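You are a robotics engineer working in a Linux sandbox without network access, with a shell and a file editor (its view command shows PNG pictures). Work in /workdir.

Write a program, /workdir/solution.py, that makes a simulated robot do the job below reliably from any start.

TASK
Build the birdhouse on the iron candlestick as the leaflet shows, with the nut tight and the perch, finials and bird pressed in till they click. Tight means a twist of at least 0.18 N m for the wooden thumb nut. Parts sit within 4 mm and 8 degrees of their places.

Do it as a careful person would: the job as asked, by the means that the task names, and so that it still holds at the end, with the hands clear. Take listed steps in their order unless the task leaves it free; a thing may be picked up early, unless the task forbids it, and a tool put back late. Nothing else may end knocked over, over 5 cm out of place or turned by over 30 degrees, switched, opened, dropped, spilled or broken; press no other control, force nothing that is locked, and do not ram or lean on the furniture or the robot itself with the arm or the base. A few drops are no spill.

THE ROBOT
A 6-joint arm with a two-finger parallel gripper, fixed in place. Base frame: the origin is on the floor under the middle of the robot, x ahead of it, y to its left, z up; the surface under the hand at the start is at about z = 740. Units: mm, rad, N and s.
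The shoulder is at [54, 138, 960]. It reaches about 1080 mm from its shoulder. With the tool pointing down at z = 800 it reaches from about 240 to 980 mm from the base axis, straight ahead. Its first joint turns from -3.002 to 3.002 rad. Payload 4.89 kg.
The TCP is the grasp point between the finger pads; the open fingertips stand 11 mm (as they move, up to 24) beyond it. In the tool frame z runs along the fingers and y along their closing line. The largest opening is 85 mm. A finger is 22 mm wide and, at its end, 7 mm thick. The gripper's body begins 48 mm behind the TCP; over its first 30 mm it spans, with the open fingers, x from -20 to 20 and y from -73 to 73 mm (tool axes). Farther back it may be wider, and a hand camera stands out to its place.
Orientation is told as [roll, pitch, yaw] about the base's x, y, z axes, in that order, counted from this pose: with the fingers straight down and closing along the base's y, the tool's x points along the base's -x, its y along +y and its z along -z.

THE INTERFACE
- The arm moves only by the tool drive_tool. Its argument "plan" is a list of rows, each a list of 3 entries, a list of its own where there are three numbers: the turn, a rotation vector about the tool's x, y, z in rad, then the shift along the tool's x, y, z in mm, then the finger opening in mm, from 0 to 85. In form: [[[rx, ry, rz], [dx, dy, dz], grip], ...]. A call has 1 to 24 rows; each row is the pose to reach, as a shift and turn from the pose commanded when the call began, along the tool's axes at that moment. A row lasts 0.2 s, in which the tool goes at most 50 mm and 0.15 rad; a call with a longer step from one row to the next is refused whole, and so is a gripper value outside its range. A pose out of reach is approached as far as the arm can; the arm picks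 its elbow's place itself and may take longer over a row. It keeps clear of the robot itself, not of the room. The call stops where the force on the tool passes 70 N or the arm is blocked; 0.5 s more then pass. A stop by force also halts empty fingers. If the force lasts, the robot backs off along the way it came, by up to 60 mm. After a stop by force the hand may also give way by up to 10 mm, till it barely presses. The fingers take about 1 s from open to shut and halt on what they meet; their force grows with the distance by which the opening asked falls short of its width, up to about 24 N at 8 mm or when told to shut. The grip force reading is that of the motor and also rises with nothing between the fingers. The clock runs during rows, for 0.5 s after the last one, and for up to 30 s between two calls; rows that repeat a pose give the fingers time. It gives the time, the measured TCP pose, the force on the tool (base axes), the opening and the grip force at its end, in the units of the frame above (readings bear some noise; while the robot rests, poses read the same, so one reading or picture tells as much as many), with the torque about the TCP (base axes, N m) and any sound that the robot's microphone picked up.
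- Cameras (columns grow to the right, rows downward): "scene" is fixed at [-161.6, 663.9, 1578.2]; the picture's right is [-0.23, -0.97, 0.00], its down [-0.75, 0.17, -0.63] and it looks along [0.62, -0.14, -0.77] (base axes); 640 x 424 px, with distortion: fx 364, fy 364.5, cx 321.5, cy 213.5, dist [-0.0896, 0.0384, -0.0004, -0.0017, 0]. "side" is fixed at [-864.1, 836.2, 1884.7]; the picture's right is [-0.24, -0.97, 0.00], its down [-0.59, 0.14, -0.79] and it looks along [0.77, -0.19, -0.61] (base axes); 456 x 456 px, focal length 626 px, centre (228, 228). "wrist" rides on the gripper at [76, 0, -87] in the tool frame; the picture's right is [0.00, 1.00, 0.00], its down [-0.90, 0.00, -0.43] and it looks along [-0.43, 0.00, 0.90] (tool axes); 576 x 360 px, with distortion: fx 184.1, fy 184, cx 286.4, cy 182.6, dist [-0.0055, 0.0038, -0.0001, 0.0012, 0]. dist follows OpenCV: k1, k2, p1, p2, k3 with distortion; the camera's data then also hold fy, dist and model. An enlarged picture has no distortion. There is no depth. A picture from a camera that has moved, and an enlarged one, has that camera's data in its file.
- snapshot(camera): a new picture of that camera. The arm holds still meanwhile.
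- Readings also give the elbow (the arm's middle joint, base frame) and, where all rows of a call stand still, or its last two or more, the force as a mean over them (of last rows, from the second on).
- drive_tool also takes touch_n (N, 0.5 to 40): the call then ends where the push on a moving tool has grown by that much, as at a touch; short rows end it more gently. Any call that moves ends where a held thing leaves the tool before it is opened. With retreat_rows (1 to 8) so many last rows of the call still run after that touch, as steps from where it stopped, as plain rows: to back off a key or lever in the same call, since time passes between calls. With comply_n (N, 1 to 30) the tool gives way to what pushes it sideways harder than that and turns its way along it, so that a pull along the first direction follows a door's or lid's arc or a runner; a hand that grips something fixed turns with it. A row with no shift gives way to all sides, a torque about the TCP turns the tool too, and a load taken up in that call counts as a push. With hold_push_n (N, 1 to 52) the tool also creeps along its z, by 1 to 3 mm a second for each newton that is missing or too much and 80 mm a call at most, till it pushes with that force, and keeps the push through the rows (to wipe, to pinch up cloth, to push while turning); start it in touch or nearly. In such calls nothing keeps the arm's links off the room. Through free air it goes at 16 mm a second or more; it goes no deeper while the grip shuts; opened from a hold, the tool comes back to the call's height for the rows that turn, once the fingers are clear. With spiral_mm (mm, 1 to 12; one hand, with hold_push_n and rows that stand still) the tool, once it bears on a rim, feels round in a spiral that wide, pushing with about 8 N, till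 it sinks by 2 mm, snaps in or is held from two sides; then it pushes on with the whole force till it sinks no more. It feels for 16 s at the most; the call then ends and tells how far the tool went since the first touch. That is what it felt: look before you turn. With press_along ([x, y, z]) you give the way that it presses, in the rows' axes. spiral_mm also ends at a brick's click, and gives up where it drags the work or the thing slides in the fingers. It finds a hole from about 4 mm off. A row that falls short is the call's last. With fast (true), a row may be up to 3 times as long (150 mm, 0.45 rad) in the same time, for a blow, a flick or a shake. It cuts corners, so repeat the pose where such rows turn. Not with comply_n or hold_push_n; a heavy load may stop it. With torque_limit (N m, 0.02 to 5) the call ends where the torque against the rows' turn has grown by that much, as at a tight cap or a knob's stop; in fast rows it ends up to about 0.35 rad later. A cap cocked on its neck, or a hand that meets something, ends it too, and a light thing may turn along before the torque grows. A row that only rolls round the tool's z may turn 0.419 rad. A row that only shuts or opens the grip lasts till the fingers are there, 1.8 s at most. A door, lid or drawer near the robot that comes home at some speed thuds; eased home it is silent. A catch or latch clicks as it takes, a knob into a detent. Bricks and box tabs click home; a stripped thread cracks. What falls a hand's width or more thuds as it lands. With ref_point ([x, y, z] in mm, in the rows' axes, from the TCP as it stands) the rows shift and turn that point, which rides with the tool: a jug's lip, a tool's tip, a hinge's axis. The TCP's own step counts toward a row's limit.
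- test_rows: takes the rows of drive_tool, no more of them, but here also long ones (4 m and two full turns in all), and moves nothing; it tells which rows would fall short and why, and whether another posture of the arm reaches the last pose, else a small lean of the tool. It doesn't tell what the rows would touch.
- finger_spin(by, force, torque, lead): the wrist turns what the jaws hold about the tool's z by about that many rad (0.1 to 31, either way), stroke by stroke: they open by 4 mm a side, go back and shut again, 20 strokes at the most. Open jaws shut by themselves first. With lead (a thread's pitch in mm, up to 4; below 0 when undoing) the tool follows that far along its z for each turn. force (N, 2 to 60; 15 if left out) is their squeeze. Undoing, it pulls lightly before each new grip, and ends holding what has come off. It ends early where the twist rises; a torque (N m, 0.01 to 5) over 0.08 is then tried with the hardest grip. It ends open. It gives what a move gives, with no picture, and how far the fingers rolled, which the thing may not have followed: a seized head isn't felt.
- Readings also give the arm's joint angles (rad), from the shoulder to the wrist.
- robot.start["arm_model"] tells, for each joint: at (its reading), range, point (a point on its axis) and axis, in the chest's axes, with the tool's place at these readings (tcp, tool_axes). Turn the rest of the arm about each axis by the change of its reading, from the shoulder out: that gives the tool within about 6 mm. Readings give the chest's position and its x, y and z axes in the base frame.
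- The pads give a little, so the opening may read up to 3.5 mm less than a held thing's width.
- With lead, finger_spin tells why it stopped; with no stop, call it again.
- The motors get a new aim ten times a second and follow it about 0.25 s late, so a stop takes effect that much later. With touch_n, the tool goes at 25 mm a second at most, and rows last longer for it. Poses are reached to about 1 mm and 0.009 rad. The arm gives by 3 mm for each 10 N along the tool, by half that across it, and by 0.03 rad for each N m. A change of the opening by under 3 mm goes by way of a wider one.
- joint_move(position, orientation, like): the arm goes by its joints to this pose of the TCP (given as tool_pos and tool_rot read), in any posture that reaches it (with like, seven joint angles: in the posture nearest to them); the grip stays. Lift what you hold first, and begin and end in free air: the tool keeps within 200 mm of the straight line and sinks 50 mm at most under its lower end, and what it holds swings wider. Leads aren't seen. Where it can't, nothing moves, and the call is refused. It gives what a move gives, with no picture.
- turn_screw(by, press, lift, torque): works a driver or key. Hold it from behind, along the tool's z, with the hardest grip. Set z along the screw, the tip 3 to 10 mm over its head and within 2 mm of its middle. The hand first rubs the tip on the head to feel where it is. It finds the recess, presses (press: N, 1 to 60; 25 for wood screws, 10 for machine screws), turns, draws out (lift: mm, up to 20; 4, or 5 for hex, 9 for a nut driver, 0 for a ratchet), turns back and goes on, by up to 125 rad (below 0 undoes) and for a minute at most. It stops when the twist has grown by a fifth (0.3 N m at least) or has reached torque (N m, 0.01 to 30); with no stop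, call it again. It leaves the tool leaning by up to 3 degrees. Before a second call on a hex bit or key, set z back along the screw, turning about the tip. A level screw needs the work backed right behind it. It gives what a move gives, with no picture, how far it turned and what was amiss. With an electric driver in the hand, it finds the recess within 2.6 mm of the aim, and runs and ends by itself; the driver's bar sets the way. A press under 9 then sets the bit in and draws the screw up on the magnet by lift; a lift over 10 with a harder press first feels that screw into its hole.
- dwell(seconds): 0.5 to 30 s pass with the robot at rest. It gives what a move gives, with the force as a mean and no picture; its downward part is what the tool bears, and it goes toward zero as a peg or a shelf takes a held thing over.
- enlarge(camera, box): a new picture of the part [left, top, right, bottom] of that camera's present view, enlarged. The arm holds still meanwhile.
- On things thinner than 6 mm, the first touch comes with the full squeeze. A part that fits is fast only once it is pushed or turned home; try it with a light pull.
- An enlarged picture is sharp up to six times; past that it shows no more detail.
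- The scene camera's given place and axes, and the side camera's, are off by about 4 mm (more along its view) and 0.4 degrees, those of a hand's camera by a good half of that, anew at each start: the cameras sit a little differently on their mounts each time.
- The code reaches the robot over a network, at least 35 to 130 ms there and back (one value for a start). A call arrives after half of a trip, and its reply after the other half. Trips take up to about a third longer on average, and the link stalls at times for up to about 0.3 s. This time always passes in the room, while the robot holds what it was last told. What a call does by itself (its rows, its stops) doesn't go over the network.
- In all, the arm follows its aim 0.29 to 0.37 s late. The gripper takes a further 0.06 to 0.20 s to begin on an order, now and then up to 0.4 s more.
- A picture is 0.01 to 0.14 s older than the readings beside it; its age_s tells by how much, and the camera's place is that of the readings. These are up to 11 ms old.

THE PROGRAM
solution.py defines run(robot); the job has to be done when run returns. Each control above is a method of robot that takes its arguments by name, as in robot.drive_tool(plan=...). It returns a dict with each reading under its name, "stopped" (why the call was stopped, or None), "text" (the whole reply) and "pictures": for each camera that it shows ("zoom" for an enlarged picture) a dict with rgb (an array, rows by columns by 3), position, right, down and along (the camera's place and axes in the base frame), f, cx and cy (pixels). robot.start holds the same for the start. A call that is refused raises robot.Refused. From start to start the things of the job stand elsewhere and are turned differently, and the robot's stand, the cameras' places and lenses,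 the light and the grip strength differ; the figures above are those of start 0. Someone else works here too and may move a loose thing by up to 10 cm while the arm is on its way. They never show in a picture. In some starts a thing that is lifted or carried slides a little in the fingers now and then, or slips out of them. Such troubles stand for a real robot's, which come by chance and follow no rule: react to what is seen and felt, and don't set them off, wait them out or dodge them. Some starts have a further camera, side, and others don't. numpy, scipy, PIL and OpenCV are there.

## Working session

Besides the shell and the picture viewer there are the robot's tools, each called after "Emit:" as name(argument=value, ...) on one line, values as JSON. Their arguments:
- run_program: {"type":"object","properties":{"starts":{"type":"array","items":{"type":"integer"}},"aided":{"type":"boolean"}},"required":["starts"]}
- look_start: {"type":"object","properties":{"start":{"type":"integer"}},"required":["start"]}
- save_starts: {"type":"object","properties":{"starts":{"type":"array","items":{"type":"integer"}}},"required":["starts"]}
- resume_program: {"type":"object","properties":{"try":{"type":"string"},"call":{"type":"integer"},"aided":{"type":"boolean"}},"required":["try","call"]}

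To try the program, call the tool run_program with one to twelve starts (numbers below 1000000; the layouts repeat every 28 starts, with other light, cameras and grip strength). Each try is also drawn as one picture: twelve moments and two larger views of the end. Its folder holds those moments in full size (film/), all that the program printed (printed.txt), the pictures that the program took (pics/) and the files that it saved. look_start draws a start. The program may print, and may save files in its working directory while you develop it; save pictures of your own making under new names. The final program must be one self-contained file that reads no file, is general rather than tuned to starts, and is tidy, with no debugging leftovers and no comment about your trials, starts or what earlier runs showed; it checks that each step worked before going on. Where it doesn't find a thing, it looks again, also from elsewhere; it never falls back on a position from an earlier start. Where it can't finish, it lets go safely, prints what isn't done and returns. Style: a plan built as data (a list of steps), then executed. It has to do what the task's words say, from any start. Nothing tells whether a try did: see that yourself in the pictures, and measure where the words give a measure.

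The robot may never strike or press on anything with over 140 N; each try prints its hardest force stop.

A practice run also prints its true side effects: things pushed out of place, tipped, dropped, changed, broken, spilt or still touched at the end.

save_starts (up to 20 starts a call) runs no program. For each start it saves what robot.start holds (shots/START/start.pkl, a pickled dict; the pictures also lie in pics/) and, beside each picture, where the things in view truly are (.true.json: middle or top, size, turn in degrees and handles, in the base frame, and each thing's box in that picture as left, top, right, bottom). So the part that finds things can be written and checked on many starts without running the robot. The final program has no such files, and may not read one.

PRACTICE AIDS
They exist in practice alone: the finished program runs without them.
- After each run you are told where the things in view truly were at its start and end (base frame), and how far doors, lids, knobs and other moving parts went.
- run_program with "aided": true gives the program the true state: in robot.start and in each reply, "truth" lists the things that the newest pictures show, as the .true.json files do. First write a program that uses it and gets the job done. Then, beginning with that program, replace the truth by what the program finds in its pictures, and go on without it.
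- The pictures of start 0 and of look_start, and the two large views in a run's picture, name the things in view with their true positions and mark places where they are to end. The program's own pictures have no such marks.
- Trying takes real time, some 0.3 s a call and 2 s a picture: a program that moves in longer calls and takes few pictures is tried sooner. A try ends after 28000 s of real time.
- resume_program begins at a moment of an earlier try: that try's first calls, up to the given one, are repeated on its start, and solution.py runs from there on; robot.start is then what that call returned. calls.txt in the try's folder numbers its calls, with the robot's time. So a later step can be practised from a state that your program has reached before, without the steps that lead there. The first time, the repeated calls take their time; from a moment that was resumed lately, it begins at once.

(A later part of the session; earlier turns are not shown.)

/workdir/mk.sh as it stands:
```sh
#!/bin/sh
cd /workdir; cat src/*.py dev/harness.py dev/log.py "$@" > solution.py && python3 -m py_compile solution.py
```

```bash
cd /workdir && sed -n 1,340p src/f_build.py
```

```text
# ---------------------------------------------------------------- building

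SURE, FAIR, FAINT = 0.52, 0.38, 0.25
OVERVIEWS = ((0, 750), (0, 600), (18, 700), (-18, 700), (10, 880), (-10, 880))
SCANS = ((0, -10, 0), (50, -20, 0), (-50, -20, 0), (0, -10, 45), (0, -10, -45), (0, 15, 0))
NUDGES = ((0, 0), (0, 1.6), (0, -1.6), (1.6, 0), (-1.6, 0))
GABLE_LEANS = (4.5, 6.5, 2.5)
PUSHES = (5, 5, 8, 12, 12, 12, 12)
FLAT = 13.0  # The pads set anything thinner square to themselves.
ATTEMPTS, TRIES, SHIFTS, MISSES = 30, 8, 8, 2


class Builder:
    def __init__(self, robot):
        self.robot, self.arm, self.scene = robot, Arm(robot), Scene(TABLE_Z)
        self.held, self.grasp, self.snug, self.lost, self.bump = None, None, 0.0, None, None
        self.built, self.shifts = {}, collections.Counter()
        eye, along = self.arm.fixed.p, self.arm.fixed.R[:, 2]
        self.bearing = polar(eye + along * (TABLE_Z - eye[2]) / along[2])[1]

    # -- going about

    def load(self):
        return self.held and (self.held.shape, self.grasp.tool.inverse())

    def go(self, poses, stride, **options):
        """Follows the poses, minding the part in the hand. Returns whether the hand was stopped."""
        stopped = self.arm.follow(poses, stride, **options)
        self.mind_part()
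        return bool(stopped)

    def mind_part(self, least=1.5):
        """Keeps track of the part in the hand. It has slipped out if the fingers have closed to under the least."""
        if self.held:
            self.held.pose = self.arm.tool @ self.grasp.tool.inverse()
            if self.arm.opening < least or "left the tool" in (self.arm.reply["stopped"] or ""):
                self.lost = self.held
                self.withdraw(self.arm.opening + RELEASE_GAP)
                raise Trouble(f"the {self.lost.name} slipped out")

    def obstacles(self):
        return self.scene.others(self.held, self.lost)

    def is_clear(self, tool, room):
        return reachable(tool) and self.scene.room(tool, self.arm.grip, self.obstacles(), room, self.load()) >= room

    def travel(self, goal):
        """Takes the hand to a pose. A part is carried low for as much of the way as is clear."""
        arm, low = self.arm, []
        if self.held and goal.p[2] > arm.aim.p[2] + 60:
            low = swing(arm.aim, goal.moved(Z * (arm.aim.p[2] - goal.p[2])))
            low = list(itertools.takewhile(lambda pose: self.is_clear(pose, 15), low))
            while low and not self.is_clear(low[-1], 35):
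                low.pop()
        start, opening = low[-1] if low else arm.aim, max(arm.opening, arm.grip)
        for leg in (low, *self.scene.route(start, goal, opening, self.obstacles(), self.load())):
            way, guard = [arm.aim, *leg], {} if all(self.is_clear(pose, 6) for pose in leg) else {"touch_n": 8}
            if leg and (self.go(leg, 30 if self.held else 45, **guard) or np.linalg.norm(arm.force) > 6):
                self.bump, done = arm.tool.p, np.argmin([math.dist(pose.p, arm.tool.p) for pose in way])
                self.go(way[:max(1, done)][:-3:-1], 12)
                raise Trouble("the hand was stopped on its way")

    # -- finding things

    def look(self, things, margin=12.0):
        self.arm.rest()
        self.mind_part()
        return self.arm.look(np.concatenate([t.corners() for t in things]), margin)

    def table_point(self, radius, aside=0.0):
        return at(*SHOULDER[:2], self.scene.table, self.bearing + aside) @ (X * radius)

    def overview(self, aside, radius):
        self.travel(viewpoint(self.table_point(radius, aside), 660, self.bearing + aside, -20, 15))
        self.arm.rest()
        return self.arm.panorama()

    def scans(self, middle, radius):
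        """Views of a round patch, each from elsewhere."""
        patch = Thing("patch", Shape([lathe((radius, -20), (radius, 20))]), Pose(middle))
        for yaw, tilt, aside in SCANS:
            pose = drawn_in(viewpoint(middle, 200 + radius, polar(middle)[1] + yaw, tilt, 20, aside))
            for pose in (p for p in (pose, *rise(pose, pose.p[2] + 150)) if self.is_clear(p, 30)):
                self.travel(pose)
                yield self.look([patch], 0)
                break

    def match(self, things, views, spread, reach, start=Pose(), frame=None):
        """Fits things to views from a first guess at their motion. Returns how well they fit, and the motion."""
        others, frame = self.scene.others(self.lost, *things), start @ (frame or things[0].pose)
        motion, quality = fit([t.moved(start) for t in things], views, others, frame, spread, reach)
        if things != [self.held]:
            fitted = [t.moved(motion @ start) for t in things]
            quality *= math.sqrt(np.mean([view.coloured(fitted, others) for view in views]))
        return quality, motion @ start

    def adopt(self, things, matches, least=FAIR):
        """Moves the things as the best of the matches says, if that is good enough."""
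        score, motion = max(matches, key=lambda m: m[0], default=(0, None))
        if score >= least:
            for thing in things:
                thing.pose = motion @ thing.pose
        return score >= least

    def search(self, things, view, region, spread=ON_TABLE, least=FAIR):
        """Looks for things about where they were, and all over a round region of the table."""
        trials = [Pose(), *[Pose(at(yaw=a) @ (6 * X)) for a in range(0, 360, 60)]]
        if any(thing.shape.colour for thing in things):
            trials += Hunt(things, [view], self.scene.others(self.lost, *things), self.scene.table).on_table(region)
        matches = [self.match(things, [view], spread, reach, trial) for trial in trials for reach in (4, 9)]
        likes = [about(things[0].pose, same) for same in SYMMETRIES[things[0].shape]] if len(things) == 1 else [Pose()]
        matches = [(score, min((motion @ like for like in likes), key=Pose.angle)) for score, motion in matches
                   if score >= least and self.scene.space(things, motion, 1) > -4]
        return self.adopt(things, matches, least)

    def survey(self):
        """Finds the kit on the table."""
        missing = [[Thing(name, shape, at(z=TABLE_Z) @ pose) for name, shape, pose in group] for group in GROUPS]
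        self.scene.things.clear()
        for number, (aside, radius) in enumerate(OVERVIEWS):
            view = self.overview(aside, radius)
            for group in list(missing):
                region, least = (self.table_point(800), 520), SURE - 0.03 * number
                if group[0].shape is LEAFLET:
                    if "wall rack" not in self.scene.things:
                        continue
                    region, least = (self.scene.things["wall rack"].pose.p + 150 * outward(region[0]), 250), FAINT
                if self.search(group, view, region, ROUGHLY_ON_TABLE, least):
                    self.scene.things.update({t.name: t for t in group})
                    missing.remove(group)
            if not missing:
                self.scene.area = np.array([t.middle()[:2] for t in self.scene.others() if t.shape is not LEAFLET])
                return view
        raise Trouble("could not find the " + ", ".join(group[0].name for group in missing))

    def calibrate(self, overview):
        """Learns the table's height and how the cameras sit, from views of the kit with the hand turned about."""
        arm, scene, floor = self.arm, self.scene, self.scene.things["floor"]
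        groups = [[scene.things[name] for name, _, _ in group] for group in GROUPS if group[0][1] is not LEAFLET]
        far = arm.look(np.concatenate([thing.corners() for group in groups for thing in group]), 10, "scene")
        views = [overview]
        for yaw, tilt, aside in (-70, 0, -20), (0, -28, 0), (0, 0, 25), (70, 0, 20):
            self.travel(viewpoint(floor.middle(), 270, polar(floor.pose.p)[1] + yaw, tilt, 10, aside))
            views.append(self.look([floor], 30))
            if self.match([floor], views[-1:], (10, 10, 5, 0.6, 0.6, 3), 14)[0] < FAIR:
                raise Trouble("the floor has been moved")
        finger_view = arm.look(arm.fingers().corners(), 8)
        for group in GROUPS:
            carrier = scene.things[group[0][0]].pose
            for name, _, pose in group:
                scene.things[name].pose = at(*carrier.p[:2], TABLE_Z, carrier.yaw()) @ pose
        for reach in 14, 4:
            arm.mount = arm.mount @ calibrate(groups, views, finger_view, arm.fingers(), [], reach)
        if take_aim(far, [thing for group in groups for thing in group]) < FAINT:
            raise Trouble("the fixed camera does not show the kit as the hand's camera does")
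        arm.mount = arm.mount @ calibrate(groups, views, finger_view, arm.fingers(), [far], 3)
        arm.fixed, scene.table = far.camera, scene.things["candlestick"].pose.p[2]
        leaflet = [scene.things["leaflet"]]
        self.adopt(leaflet, [self.match(leaflet, [overview], ROUGHLY_ON_TABLE, reach) for reach in (4, 9)], FAINT)

    def locate(self, thing):
        """Makes sure of where a thing and all that stands with it are. Returns whether they are where they were."""
        things, before = self.scene.group(thing), thing.pose
        frame = Pose(things[0].middle())
        view, region = self.look(things, 20), (frame.p, things[0].shape.radius + 120)
        loose = things == [thing] and thing.shape in GRASPS
        matches = [self.match(things, [view], ON_TABLE, reach, frame=frame) for reach in (3, 8)]
        unmoved = [m for m in matches if math.dist(m[1] @ frame.p, frame.p) < 3]
        found = (self.adopt(things, unmoved) or self.adopt(things, matches, SURE)
                 or self.search(things, view, region, least=SURE if loose else FAIR))
        if things[0].shape in HOLDERS:
            found = self.take_stock(things, view, found)
        if found:
            return misplacement(thing, before)[0] < 12 and self.scene.carrier(thing) is things[0]
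        if loose or not any(self.search(things, view, region) for view in self.scans(*region)):
            self.lost = thing if thing.shape in GRASPS and not self.held else self.lost
            raise Trouble(f"the {things[0].name} is not to be found")
        return False

    def take_stock(self, things, view, found):
        """Counts as loose the parts that do not show in their holder. Returns whether the holder is found."""
        holder, *parts = things
        found = found or self.adopt(things, [self.match([holder], [view], ON_TABLE, r) for r in (3, 8, 14)], SURE)
        for part in parts:
            if found and view.coloured([part], self.obstacles()) < FAINT:
                self.scene.spots[part.name] = None
        return found

    def look_round(self):
        """After the hand has met something: makes sure of where the things round that place are."""
        scene, place, self.bump = self.scene, np.r_[self.bump[:2], self.scene.table + 30], None
        view = next(self.scans(place, 220), None)
        for carrier in {scene.carrier(thing) for thing in self.obstacles() if view}:
            if math.dist(carrier.middle(), place) < carrier.shape.radius + 200:
                self.search(scene.group(carrier), view, (carrier.middle(), carrier.shape.radius + 120), least=SURE)

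    def sightings(self, part, views, region, spots):
        """Where a loose part may be, in the spots or anyhow over a region: (how likely, motion), the best first."""
        scene, found = self.scene, []
        top = part.shape.radius + max([scene.table] + [t.corners()[:, 2].max() for t in scene.others(part)
                                                       if math.dist(t.middle()[:2], region[0][:2]) < region[1] + 80])
        trials = [Pose(), *[scene.pose_of(spot) @ part.pose.inverse() for spot in spots],
                  *Hunt([part], views, scene.others(part), scene.table).anywhere(region, top)]
        for trial in trials:
            score, motion = self.match([part], views, (5, 5, 5, 10, 10, 10), 4, trial, Pose(part.middle()))
            if score > FAINT and scene.is_supported(part, motion):
                found.append((score + 0.12 * any(scene.sits_in(part.moved(motion), spot) for spot in spots), motion))
        return sorted(found, key=lambda sighting: -sighting[0])

    def pin_down(self, part, spots, least):
        """Makes sure from close by of how a loose part lies, and of the things round it. Returns how well it fits."""
        scene, region = self.scene, (part.middle(), part.shape.radius + 25)
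        views = list(itertools.islice(self.scans(*region), 4))
        found = self.sightings(part, views, region, spots) if views else []
        if self.adopt([part], found, least):
            upright = max((part.pose @ same for same in SYMMETRIES[part.shape]), key=lambda pose: pose.R[2, 2])
            part.pose, self.lost = squared(part.shape, upright), None
            self.settle(part, views)
            for carrier in {scene.carrier(t) for t in scene.others(part) if t.gap(part, 30) < 30}:
                things = scene.group(carrier)
                self.adopt(things, [self.match(things, views, (3, 3, 0.3, 0.1, 0.1, 2), r) for r in (3, 8)], SURE)
            scene.spots[part.name] = scene.spot_of(part, spots)
        return found[0][0] if found else 0.0

    def settle(self, part, views):
        """Where a part all but rests on the table or on a holder, takes it that it does."""
        scene, centre = self.scene, part.pose @ part.shape.centre
        tops = [t.corners()[:, 2].max() for t in scene.others(part) if not t.shape.colour and t.gap(part, 3) < 3]
        levels = []
        for top, rest, same in itertools.product((scene.table, *tops), rests(part.shape), SYMMETRIES[part.shape]):
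            tilt = Rotation.align_vectors([Z], [part.pose.R @ (rest @ same).R[2]])[0]
            drop = top + (rest @ part.shape.centre)[2] - centre[2]
            if abs(drop) < 3 and tilt.magnitude() < 0.1:
                levels.append(about(Pose(centre), Pose(Z * drop, tilt.as_matrix())))
        free = self.match([part], views, (1, 1, 1, 1, 1, 1), 2, frame=Pose(centre))[0]
        spread = (2, 2, 0.01, 0.01, 0.01, 3)
        self.adopt([part], [self.match([part], views, spread, 3, level, Pose(centre)) for level in levels], 0.8 * free)

    def recover(self, goal):
        """Finds the lost part: first round where it was last, then farther and farther off."""
        scene, part, last, searched, doubtful = self.scene, self.lost, self.lost.pose, [], []
        spots = [spot for spot in (goal, *scene.stations(part)) if spot.base]
        scene.spots[part.name], self.arm.grip = None, 85

        def found_in(views, region):
            part.pose = last
            for score, motion in self.sightings(part, views, region, spots)[:12]:
                part.pose = motion @ last
                if score > FAIR and all(math.dist(part.middle(), t.middle()) > part.shape.radius for _, t in doubtful):
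                    doubtful.append((self.pin_down(part, spots, SURE), part.moved(Pose())))
                    if not self.lost:
                        return True
            return False

        for place in sorted([part.middle()[:2], *scene.area], key=lambda p: math.dist(p, part.middle()[:2])):
            if all(math.dist(place, other) > 130 for other in searched):
                searched.append(place)
                region, views = (np.r_[place, scene.table + 30], 190), []
                for view in self.scans(*region):
                    views.append(view)
                    if len(views) % 3 == 0 and found_in(views, region):
                        return
        score, likeliest = max(doubtful, key=lambda d: d[0], default=(0, part))
        part.pose = likeliest.pose
        if score < FAIR or self.pin_down(part, spots, FAIR) < FAIR:
            raise Failure(f"the {part.name} is lost")

    def shown_from(self, tool, things, camera="wrist"):
        """How much of the things' edges a camera would see past the hand and its load."""
        view, load = self.arm.preview(tool, camera), self.held.moved(tool @ self.arm.tool.inverse())
        return sum(t.shape.weight[view.shown(t, [*self.obstacles(), load])].sum() for t in things)

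    def lookout(self, things, tool):
        """A clear pose above a tool pose, or near it, from which the things show."""
        poses = [drawn_in(tool.moved(Z * up)) for up in (45, 90)]
        poses += [drawn_in(tool.moved(at(yaw=a) @ (aside, 0, up))) for aside, up in ((100, 45), (160, 90))
                  for a in range(0, 360, 45)]
        best = (0, tool)
        for pose in (p for p in poses if self.is_clear(p, 15)):
            best = max(best, (self.shown_from(pose, things) if things else math.inf, pose), key=lambda b: b[0])
            if best[0] > 200:
                break
        return best[1]

    # -- minding the part in the hand

    def show_pose(self, lift, within):
        """A clear pose in which the fixed camera sees the part from the side of a finger.

        It is lifted by so much, and within that distance of the middle of the kit.
        """
        tool, eye, poses = self.arm.aim, self.arm.fixed.p, []
        inward = np.r_[self.scene.area.mean(0) - tool.p[:2], 0]
        point = tool.p + Z * lift + inward * max(0, 1 - within / np.linalg.norm(inward))
        point -= outward(point) * max(0, polar(point)[0] - 760)
        ray = (eye - point) / np.linalg.norm(eye - point)
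        facing = at(*point, math.degrees(math.atan2(ray[1], ray[0])))
        for yaw, lean, aside in itertools.product(range(-180, 180, 20), (0, 15, 30, 45), both(0, 25)):
            pose = about(facing, turn("yx", (-lean, aside))) @ Pose(point, turn("z", yaw).R @ tool.R)
            poses.append((abs(yaw) / 900 + math.hypot(lean, aside) / 60 - min(0.7, abs(pose.R[:, 1] @ ray)) * 2, pose))
        for _, pose in sorted(poses, key=lambda p: p[0]):
            links = arm_at(joints_for(pose)[0])[1] - point
            hidden = (np.linalg.norm(np.cross(links, ray), axis=1) < LINK_RADIUS + 10) & (links @ ray > 0)
            if not hidden.any() and self.is_clear(pose, 18):
                part = self.held.moved(pose @ self.arm.tool.inverse())
                if self.shown_from(pose, [part], "scene") > 8 + 0.4 * part.shape.radius:
                    return pose
        return None

    def examine(self):
        """Finds how the part sits in the fingers, from the hand's camera and the fixed one together."""
        arm, part = self.arm, self.held
        poses = (self.show_pose(lift, within) for lift in (40, 50, 70, 100, 140) for within in (240, 500))
        for least, pose in zip((SURE, SURE, FAIR), filter(None, poses)):
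            self.travel(pose)
            near, frame = self.look([part], 15), arm.tool @ at(z=15)
            far = arm.look(part.corners(), 15, "scene")
            spread = (4, 1, 4, 6 if self.grasp.tippy else 1.5, 8, 0.003 if self.grasp.width < FLAT else 3)
            matches = [self.match([part], [near, far], spread, 3, frame=frame)]
            if matches[0][0] < SURE + 0.2:
                slides = [about(frame, at(x, 0, z) @ turn("y", angle))
                          for x, z, angle in grid(range(-12, 13, 3), range(-9, 22, 3), range(-90, 91, 2))]
                slides = Hunt([part], [near, far], self.obstacles(), self.scene.table).among(slides)
                slides += [about(frame, turn("x", angle)) for angle in both(5, 10, 16) if self.grasp.tippy]
                others = [self.match([part], [near, far], spread, 4, slide, frame) for slide in slides]
                best = max(others, key=lambda m: m[0])[1]
                others += [self.match([part], [near, far], spread, reach, best, frame) for reach in (5, 9, 14)]
                matches += [m for m in others if m[0] > matches[0][0] + 0.05]
            if self.adopt([part], matches, least):
                self.grasp = replace(self.grasp, tool=part.pose.inverse() @ arm.tool)
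                self.snug = self.snugness(near)
                return
        raise Trouble(f"the {part.name} cannot be made out in the fingers")

    def snugness(self, view):
        """How well the view bears out that the part sits in the fingers as it did."""
        return self.match([self.held], [view], (0.3, 0.3, 0.3, 0.7, 0.7, 0.7), 1.2, frame=self.arm.tool @ at(z=15))[0]

    def has_slid(self):
        """Looks whether the part still sits in the fingers as it did, and examines it if that is in doubt."""
```

```bash
cd /workdir && sed -n 341,670p src/f_build.py
```

```text
        score, before = self.snugness(self.look([self.held], 15)), self.grasp.tool
        if score >= 0.8 * self.snug:
            return False
        self.examine()
        if misplacement(self.held, self.arm.tool @ before.inverse())[0] < 1.5:
            self.snug = min(self.snug, score)
        return True

    # -- handling parts

    def drag(self, thing, tool, way):
        """Slides a thing, and all that stands in it, over the table with the fingertips pressed on its top."""
        arm, hold = self.arm, thing.pose.inverse() @ tool
        arm.grip = 0
        self.travel(self.scene.retreat(tool.moved(Z * 6), 1, self.obstacles())[-1])
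        if not self.locate(thing):
            raise Trouble(f"the {thing.name} has been moved")
        self.shifts[thing.name] += thing.shape not in GRASPS
        tool = thing.pose @ hold
        self.go(self.scene.retreat(tool.moved(Z * 6), 1, self.obstacles())[::-1], 12)
        if not self.go([tool.moved(Z * 6)], 5, touch_n=4) and self.go([tool.moved(-Z * 5)], 2, touch_n=3):
            force = 4 if thing.shape in GRASPS else 10
            self.go([arm.aim.moved(way)], 4, hold_push_n=force, press_along=(-tool.R[2]).tolist())
            for moved in self.scene.group(thing):
                moved.pose = moved.pose.moved((arm.tool.p - tool.p) * (1, 1, 0))
        above = Pose(np.r_[arm.aim.p[:2], max(arm.aim.p[2], tool.p[2]) + 8], tool.R)
        self.go([above, *self.scene.retreat(above, 1, self.obstacles())], 12)

    def pick(self, part, move):
        """Grasps a part and draws it out of its spot."""
        arm, grasp, stance = self.arm, move.grasp, move.stance
        arm.grip = move.opening

        def tool():
            return part.pose @ stance.lean @ stance.same @ grasp.tool

        self.travel(self.scene.retreat(tool(), move.opening, self.obstacles())[-1])
        planned = tool()
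        if not self.locate(part) or (planned.inverse() @ tool()).angle() > 8:
            raise Trouble(f"the {part.name} has been moved")
        self.go(self.scene.retreat(tool(), move.opening, self.obstacles())[-2::-1], 20)
        planned = tool()
        blocked = self.go([planned], 5, touch_n=6) and math.dist(arm.tool.p, planned.p) > 2.5
        if not blocked:
            level = at(*part.pose.p, part.pose.yaw())
            self.adopt([part], [self.match([part], [self.look([part])], (1.5, 1.5, 0.3, 2, 1, 1.5), 3, frame=level)])
            blocked = math.dist(tool().p, planned.p) > 5
        for _ in range(3):
            if not blocked and math.dist(tool().p, arm.tool.p) > 1:
                self.go([tool()], 5)
        if not blocked:
            arm.set_grip(0)
        if blocked or not (-4.5 < arm.opening - grasp.width < 2.5 if move.spot else arm.opening > 3):
            self.scene.misses.update({(part.name, grasp): 1, part.name: 1 if move.spot else MISSES + 1})
            self.withdraw(move.opening)
            self.lost = part
            raise Trouble(f"the {part.name} could not be grasped")
        source, offset = self.scene.source(part), (tool().inverse() @ arm.tool).p * (1, 0, 1)
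        self.held, self.grasp = part, replace(grasp, tool=stance.same @ grasp.tool @ Pose(offset))
        self.scene.spots[part.name], self.scene.misses[part.name] = None, 0
        out = arm.aim.moved(self.scene.way_out(source, stance.lean) * (source.depth + 4))
        self.go([out, drawn_in(out.moved(Z * 8))], 6)

    def withdraw(self, opening):
        self.held = None
        self.arm.set_grip(min(85, opening))
        self.go(self.scene.retreat(self.arm.aim, self.arm.grip, self.obstacles()), 20)

    def line_up(self, spots):
        """Carries the part to just before the first of the spots that suits the grasp as it is.

        Returns that spot, the part's pose in it and the way out of it.
        """
        scene, part = self.scene, self.held

        def choose():
            for spot in itertools.chain(spots, scene.stations(part)):
                stance = scene.stance(part, spot, self.grasp, RELEASE_GAP, 0.3)
                if stance.lean:
                    goal = scene.pose_of(spot) @ stance.lean @ stance.same
                    out = scene.way_out(spot, stance.lean)
                    return spot, goal, out, drawn_in((goal @ self.grasp.tool).moved(out * (spot.depth + 14)))
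            raise Trouble(f"the {part.name} sits askew in the fingers")

        for _ in range(6):
            spot, goal, out, hover = choose()
            base = scene.things.get(spot.base)
            if base:
                self.travel(self.lookout(scene.group(base), hover))
                self.locate(base)
                if math.dist(choose()[3].p, hover.p) > 30:
                    continue
                hover = choose()[3]
            self.travel(hover)
            if self.has_slid():
                continue
            if base and self.shown_from(hover, scene.group(base)) > 100:
                self.refine(base)
            if math.dist(choose()[3].p, hover.p) < 8:
                return choose()[:3]
        raise Trouble(f"the {part.name} could not be lined up")

    def refine(self, base):
        """Corrects the pose of what a part is about to go into; a gable or the roof has some play of its own."""
        things = self.scene.group(base)
        view = self.look(things)
        self.adopt(things, [self.match(things, [view], (2, 2, 0.3, 0.1, 0.1, 1), 3)], SURE)
        if base.shape in (FRONT_GABLE, ROOF):
            self.adopt([base], [self.match([base], [self.look([base])], (1, 1, 0.3, 1.5, 0.5, 1), 2)], SURE)

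    def set(self, spot, goal, out, short=0.0, most=math.inf):
        """Slides the part into its spot by touch, or to a little short of that; where it catches, tries aside."""
        def left():
            return (self.held.pose.p - goal.p) @ out

        width = self.arm.opening
        for nudge in NUDGES:
            self.go([(goal @ at(*nudge) @ self.grasp.tool).moved(out * (spot.depth + 6))], 8)
            before, touched = math.inf, False
            for push in itertools.takewhile(lambda _: short + 2 < left() < before - 0.5, PUSHES):
                before, way = left(), left() - short if short else left() + 5
                touched = self.go([self.arm.aim.moved(-out * way)], 1.2 if way < 35 else 2, touch_n=min(push, most))
                touched = touched or self.arm.force @ out > 3
                self.mind_part(width - 4)
            if left() <= short + 3 and (touched or short or not spot.base):
                return
            self.go([self.arm.aim.moved(out * (spot.depth + 6 - left()))], 6)
            if not touched:
                break
        self.go([drawn_in(self.arm.aim.moved(out * 10))], 10)
        raise Trouble(f"the {self.held.name} does not go in")

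    def screw(self, spot, goal, out):
        """Sets the nut on the stud and spins it tight."""
        tool = (goal @ self.grasp.tool).moved(out * spot.depth)
        self.go([tool.moved(out * 4)], 8)
        self.go([tool.moved(-out * 4)], 2, touch_n=4)
        nut, self.held = self.held, None
        for _ in range(5):
            self.arm.spin(by=31, force=15, torque=0.25, lead=1.25)
            if self.arm.reply["stopped"]:
                break
        if "torque" not in (self.arm.reply["stopped"] or ""):
            self.lost = nut
            self.withdraw(self.arm.opening)
            raise Trouble("the nut does not come tight")

    def click(self, spot, goal, out):
        """Sets a peg in its hole and presses till it clicks. Where a gable leans back, the peg goes along."""
        arm, base = self.arm, self.scene.things[spot.base]
        level = base.shape is FRONT_GABLE

        def leaning(degrees):
            return about(base.pose @ at(y=6), turn("x", math.degrees(math.asin(out[2])) - degrees)) if level else Pose()

        def presses_home(lean, start):
            for depth in np.arange(0, 7.5 if level else 12, 1.2):
                self.go([leaning(lean) @ start.moved(-out * depth)], 2)
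                if "snap" in arm.heard or "click" in arm.heard:
                    return True
                if arm.force @ out > (5 if level else 20):
                    return False

        arm.heard = ""
        self.set(spot, goal, out, 2.5, 5)
        start = arm.aim
        if any(presses_home(lean, start) for lean in GABLE_LEANS):
            if level:
                self.go([leaning(0) @ goal @ self.grasp.tool], 2)
            return
        self.go([start, start.moved(out * (spot.depth + 12))], 4)
        raise Trouble(f"the {self.held.name} does not click")

    def lay_down(self):
        """Lowers any part in the hand onto a free place of the table, or else where it is, and lets it go."""
        arm, part = self.arm, self.held
        if not part:
            return
        lowest = min(part.corners()[:, 2].min(), hand_at(arm.tool, arm.opening).corners()[:, 2].min())
        shift = self.scene.free_place(part) + 30 * Z - np.r_[part.middle()[:2], lowest]
        poses = [(about(Pose(part.middle()), at(yaw=yaw)) @ arm.aim).moved(shift) for yaw in range(0, 360, 30)]
        above = min(poses, key=lambda pose: posture_cost(pose) + (arm.aim.inverse() @ pose).angle() / 200
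                    - self.scene.room(pose.moved(-25 * Z), arm.opening + 16, self.obstacles(), 5, self.load()))
        try:
            self.travel(above)
        except Trouble:
            if not self.held:
                raise
            self.scene.misses[part.name] = MISSES + 1
        self.go([arm.aim.moved(Z * (self.scene.table - 10 - part.corners()[:, 2].min()))], 3, touch_n=4)
        self.lost = part
        self.withdraw(arm.opening + APPROACH_GAP)

    def check(self, part, spot):
        """Looks whether the part sits in its spot."""
        part.pose = self.scene.pose_of(spot)
        spread, view = (0.7, 0.7, 3, 0.1, 0.1, 0.1) if part.shape is NUT else (2, 2, 1, 3, 2, 2), self.look([part])
        seen = self.adopt([part], [self.match([part], [view], spread, reach) for reach in (3, 7)])
        return seen and self.scene.sits_in(part, spot)

    # -- following the plan

    def get_ready(self):
        for _ in range(3):
            try:
                self.calibrate(self.survey())
                return
            except Trouble as trouble:
                last = trouble
        raise last

    def parts_for(self, step):
        """The parts that would do for a step: one that has left its place first, then the nearest."""
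        return sorted((t for t in self.scene.others(*self.built.values()) if t.shape is step.shape),
                      key=lambda t: (self.scene.spots.get(t.name) is HOMES.get(t.name), polar(t.pose.p)[0]))

    def choose_move(self, step):
        """Which part to pick up, how, and where to take it. What the hand cannot get at is shifted first."""
        scene, parts = self.scene, self.parts_for(step)
        part, carrier = parts[0], scene.carrier(parts[0])
        baffling = carrier is part and scene.misses[part.name] >= MISSES
        move = None if baffling else scene.next_move(part, step.spot)
        if (not move or move.grasp.tippy) and carrier.shape in (GABLE_RACK, WALL_RACK):
            how = not self.shifts[carrier.name] and scene.nearer(carrier)
            if how:
                self.drag(carrier, *how)
                self.locate(carrier)
                move = scene.next_move(part, step.spot)
        for other in (parts if scene.is_vacant(step.spot) else parts[:1])[baffling:]:
            move = (move or (other is not part and scene.next_move(other, step.spot))
                    or scene.next_move(other, step.spot, RELEASE_GAP, 0.5))
            if move:
                return other, move
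        self.shifts[part.name] += 1
        if self.shifts[part.name] > SHIFTS:
            raise Failure(f"the hand cannot get at the {part.name}")
        move = carrier is part and scene.misses[part.name] <= MISSES and scene.rough_move(part)
        if move:
            return part, move
        how = carrier is part and scene.into_the_open(part)
        if how:
            self.drag(part, *how)
        self.lost, scene.misses[part.name] = part, 0
        raise Trouble(f"the hand cannot get at the {part.name}")

    def do(self, step):
        """Takes a part to its spot, by as many moves as that needs, till it is seen to sit there."""
        scene = self.scene
        if step.shape is FLOOR:
            self.face_robot(scene.things[step.spot.base])
        part = self.parts_for(step)[0]
        choices, fastened, tries, last = [], False, 0, Trouble(f"the {part.name} does not stay in its place")
        for _ in range(ATTEMPTS):
            try:
                if self.bump is not None:
                    self.look_round()
                if not choices:
                    self.lay_down()
                if self.lost:
                    self.recover(step.spot)
                spot = scene.spots.get(part.name)
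                if (spot is step.spot and step.finish == "set") or (fastened and spot and spot.pose is step.spot.pose):
                    self.built[step] = part
                    return
                if tries >= TRIES:
                    break
                if not self.held:
                    (part, move), fastened = self.choose_move(step), False
                    choices = [[move.spot, step.spot], [move.spot, step.spot], []] if move.spot else []
                    self.pick(part, move)
                if not choices:
                    continue
                wanted = choices.pop(0)
                self.examine()
                spot, goal, out = self.line_up(wanted)
                finish, tries = step.finish if spot is step.spot else "set", tries + (spot is step.spot)
                getattr(self, finish)(spot, goal, out)
                fastened = finish != "set"
                self.withdraw(max(self.arm.grip, self.grasp.opening(RELEASE_GAP)))
                if spot.base and self.check(part, spot):
                    scene.spots[part.name] = spot
                else:
                    self.lost = part
            except Trouble as trouble:
                last = trouble
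        raise last

    def build(self):
        self.get_ready()
        for step in PLAN:
            self.do(step)

    def inspect(self):
        """Looks at the house from several sides, and strikes out the steps whose parts are not in their places."""
        if not self.built:
            return
        scene, house = self.scene, self.scene.group(self.built[PLAN[0]])
        views = list(itertools.islice(self.scans(house[0].pose @ (170 * Z), 135), 3))
        self.adopt(house, [self.match(house, views, (3, 3, 0.3, 0.1, 0.1, 2), 3)])
        for step, part in list(self.built.items()):
            if sum(part.shape.weight[view.shown(part, house)].sum() for view in views) > 3 * part.shape.radius:
                seen = self.adopt([part], [self.match([part], views, (2, 2, 2, 2, 2, 2), 3)], FAINT)
                shift, angle = misplacement(part, scene.pose_of(step.spot))
                if not seen or shift > 4 or angle > 8:
                    del self.built[step]

    def stand_clear(self):
        self.go(rise(self.arm.aim, self.scene.table + 380), 30, touch_n=10)

    def face_robot(self, candlestick):
        """Of the four ways that the house can sit on the square boss, chooses the one with its front to the robot."""
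        candlestick.pose = max((candlestick.pose @ same for same in SYMMETRIES[CANDLESTICK]),
                               key=lambda pose: pose.R[:, 1] @ outward(pose.p))


def run(robot):
    builder = Builder(robot)
    for stage in builder.build, builder.lay_down, builder.inspect, builder.stand_clear:
        try:
            stage()
        except (Trouble, Failure, robot.Refused) as trouble:
            print(f"Stopped: {trouble}.")
    undone = [step.label for step in PLAN if step not in builder.built]
    print(f"Not done: {', '.join(undone)}." if undone else "The birdhouse is built.")
```

```bash
cd /workdir && ./mk.sh && tail -5 solution.py && ls runs | tail -3 && ls pics | head -30
```

```text
_run = run
def run(robot):
    try: _run(Spy(robot))
    except Exception: print(_tb.format_exc()[-700:])
    print('calls', _CALLS[0], 'real %.0f' % (_time.time() - _T0))
030_start89
030_start90
032_start84
f_019_start1.jpg
f_019_start2.jpg
f_019_start5.jpg
f_019_start6.jpg
f_019_start7.jpg
m.jpg
m.png
m1.png
m2.png
m3.png
m5.png
m6.png
m8.png
```

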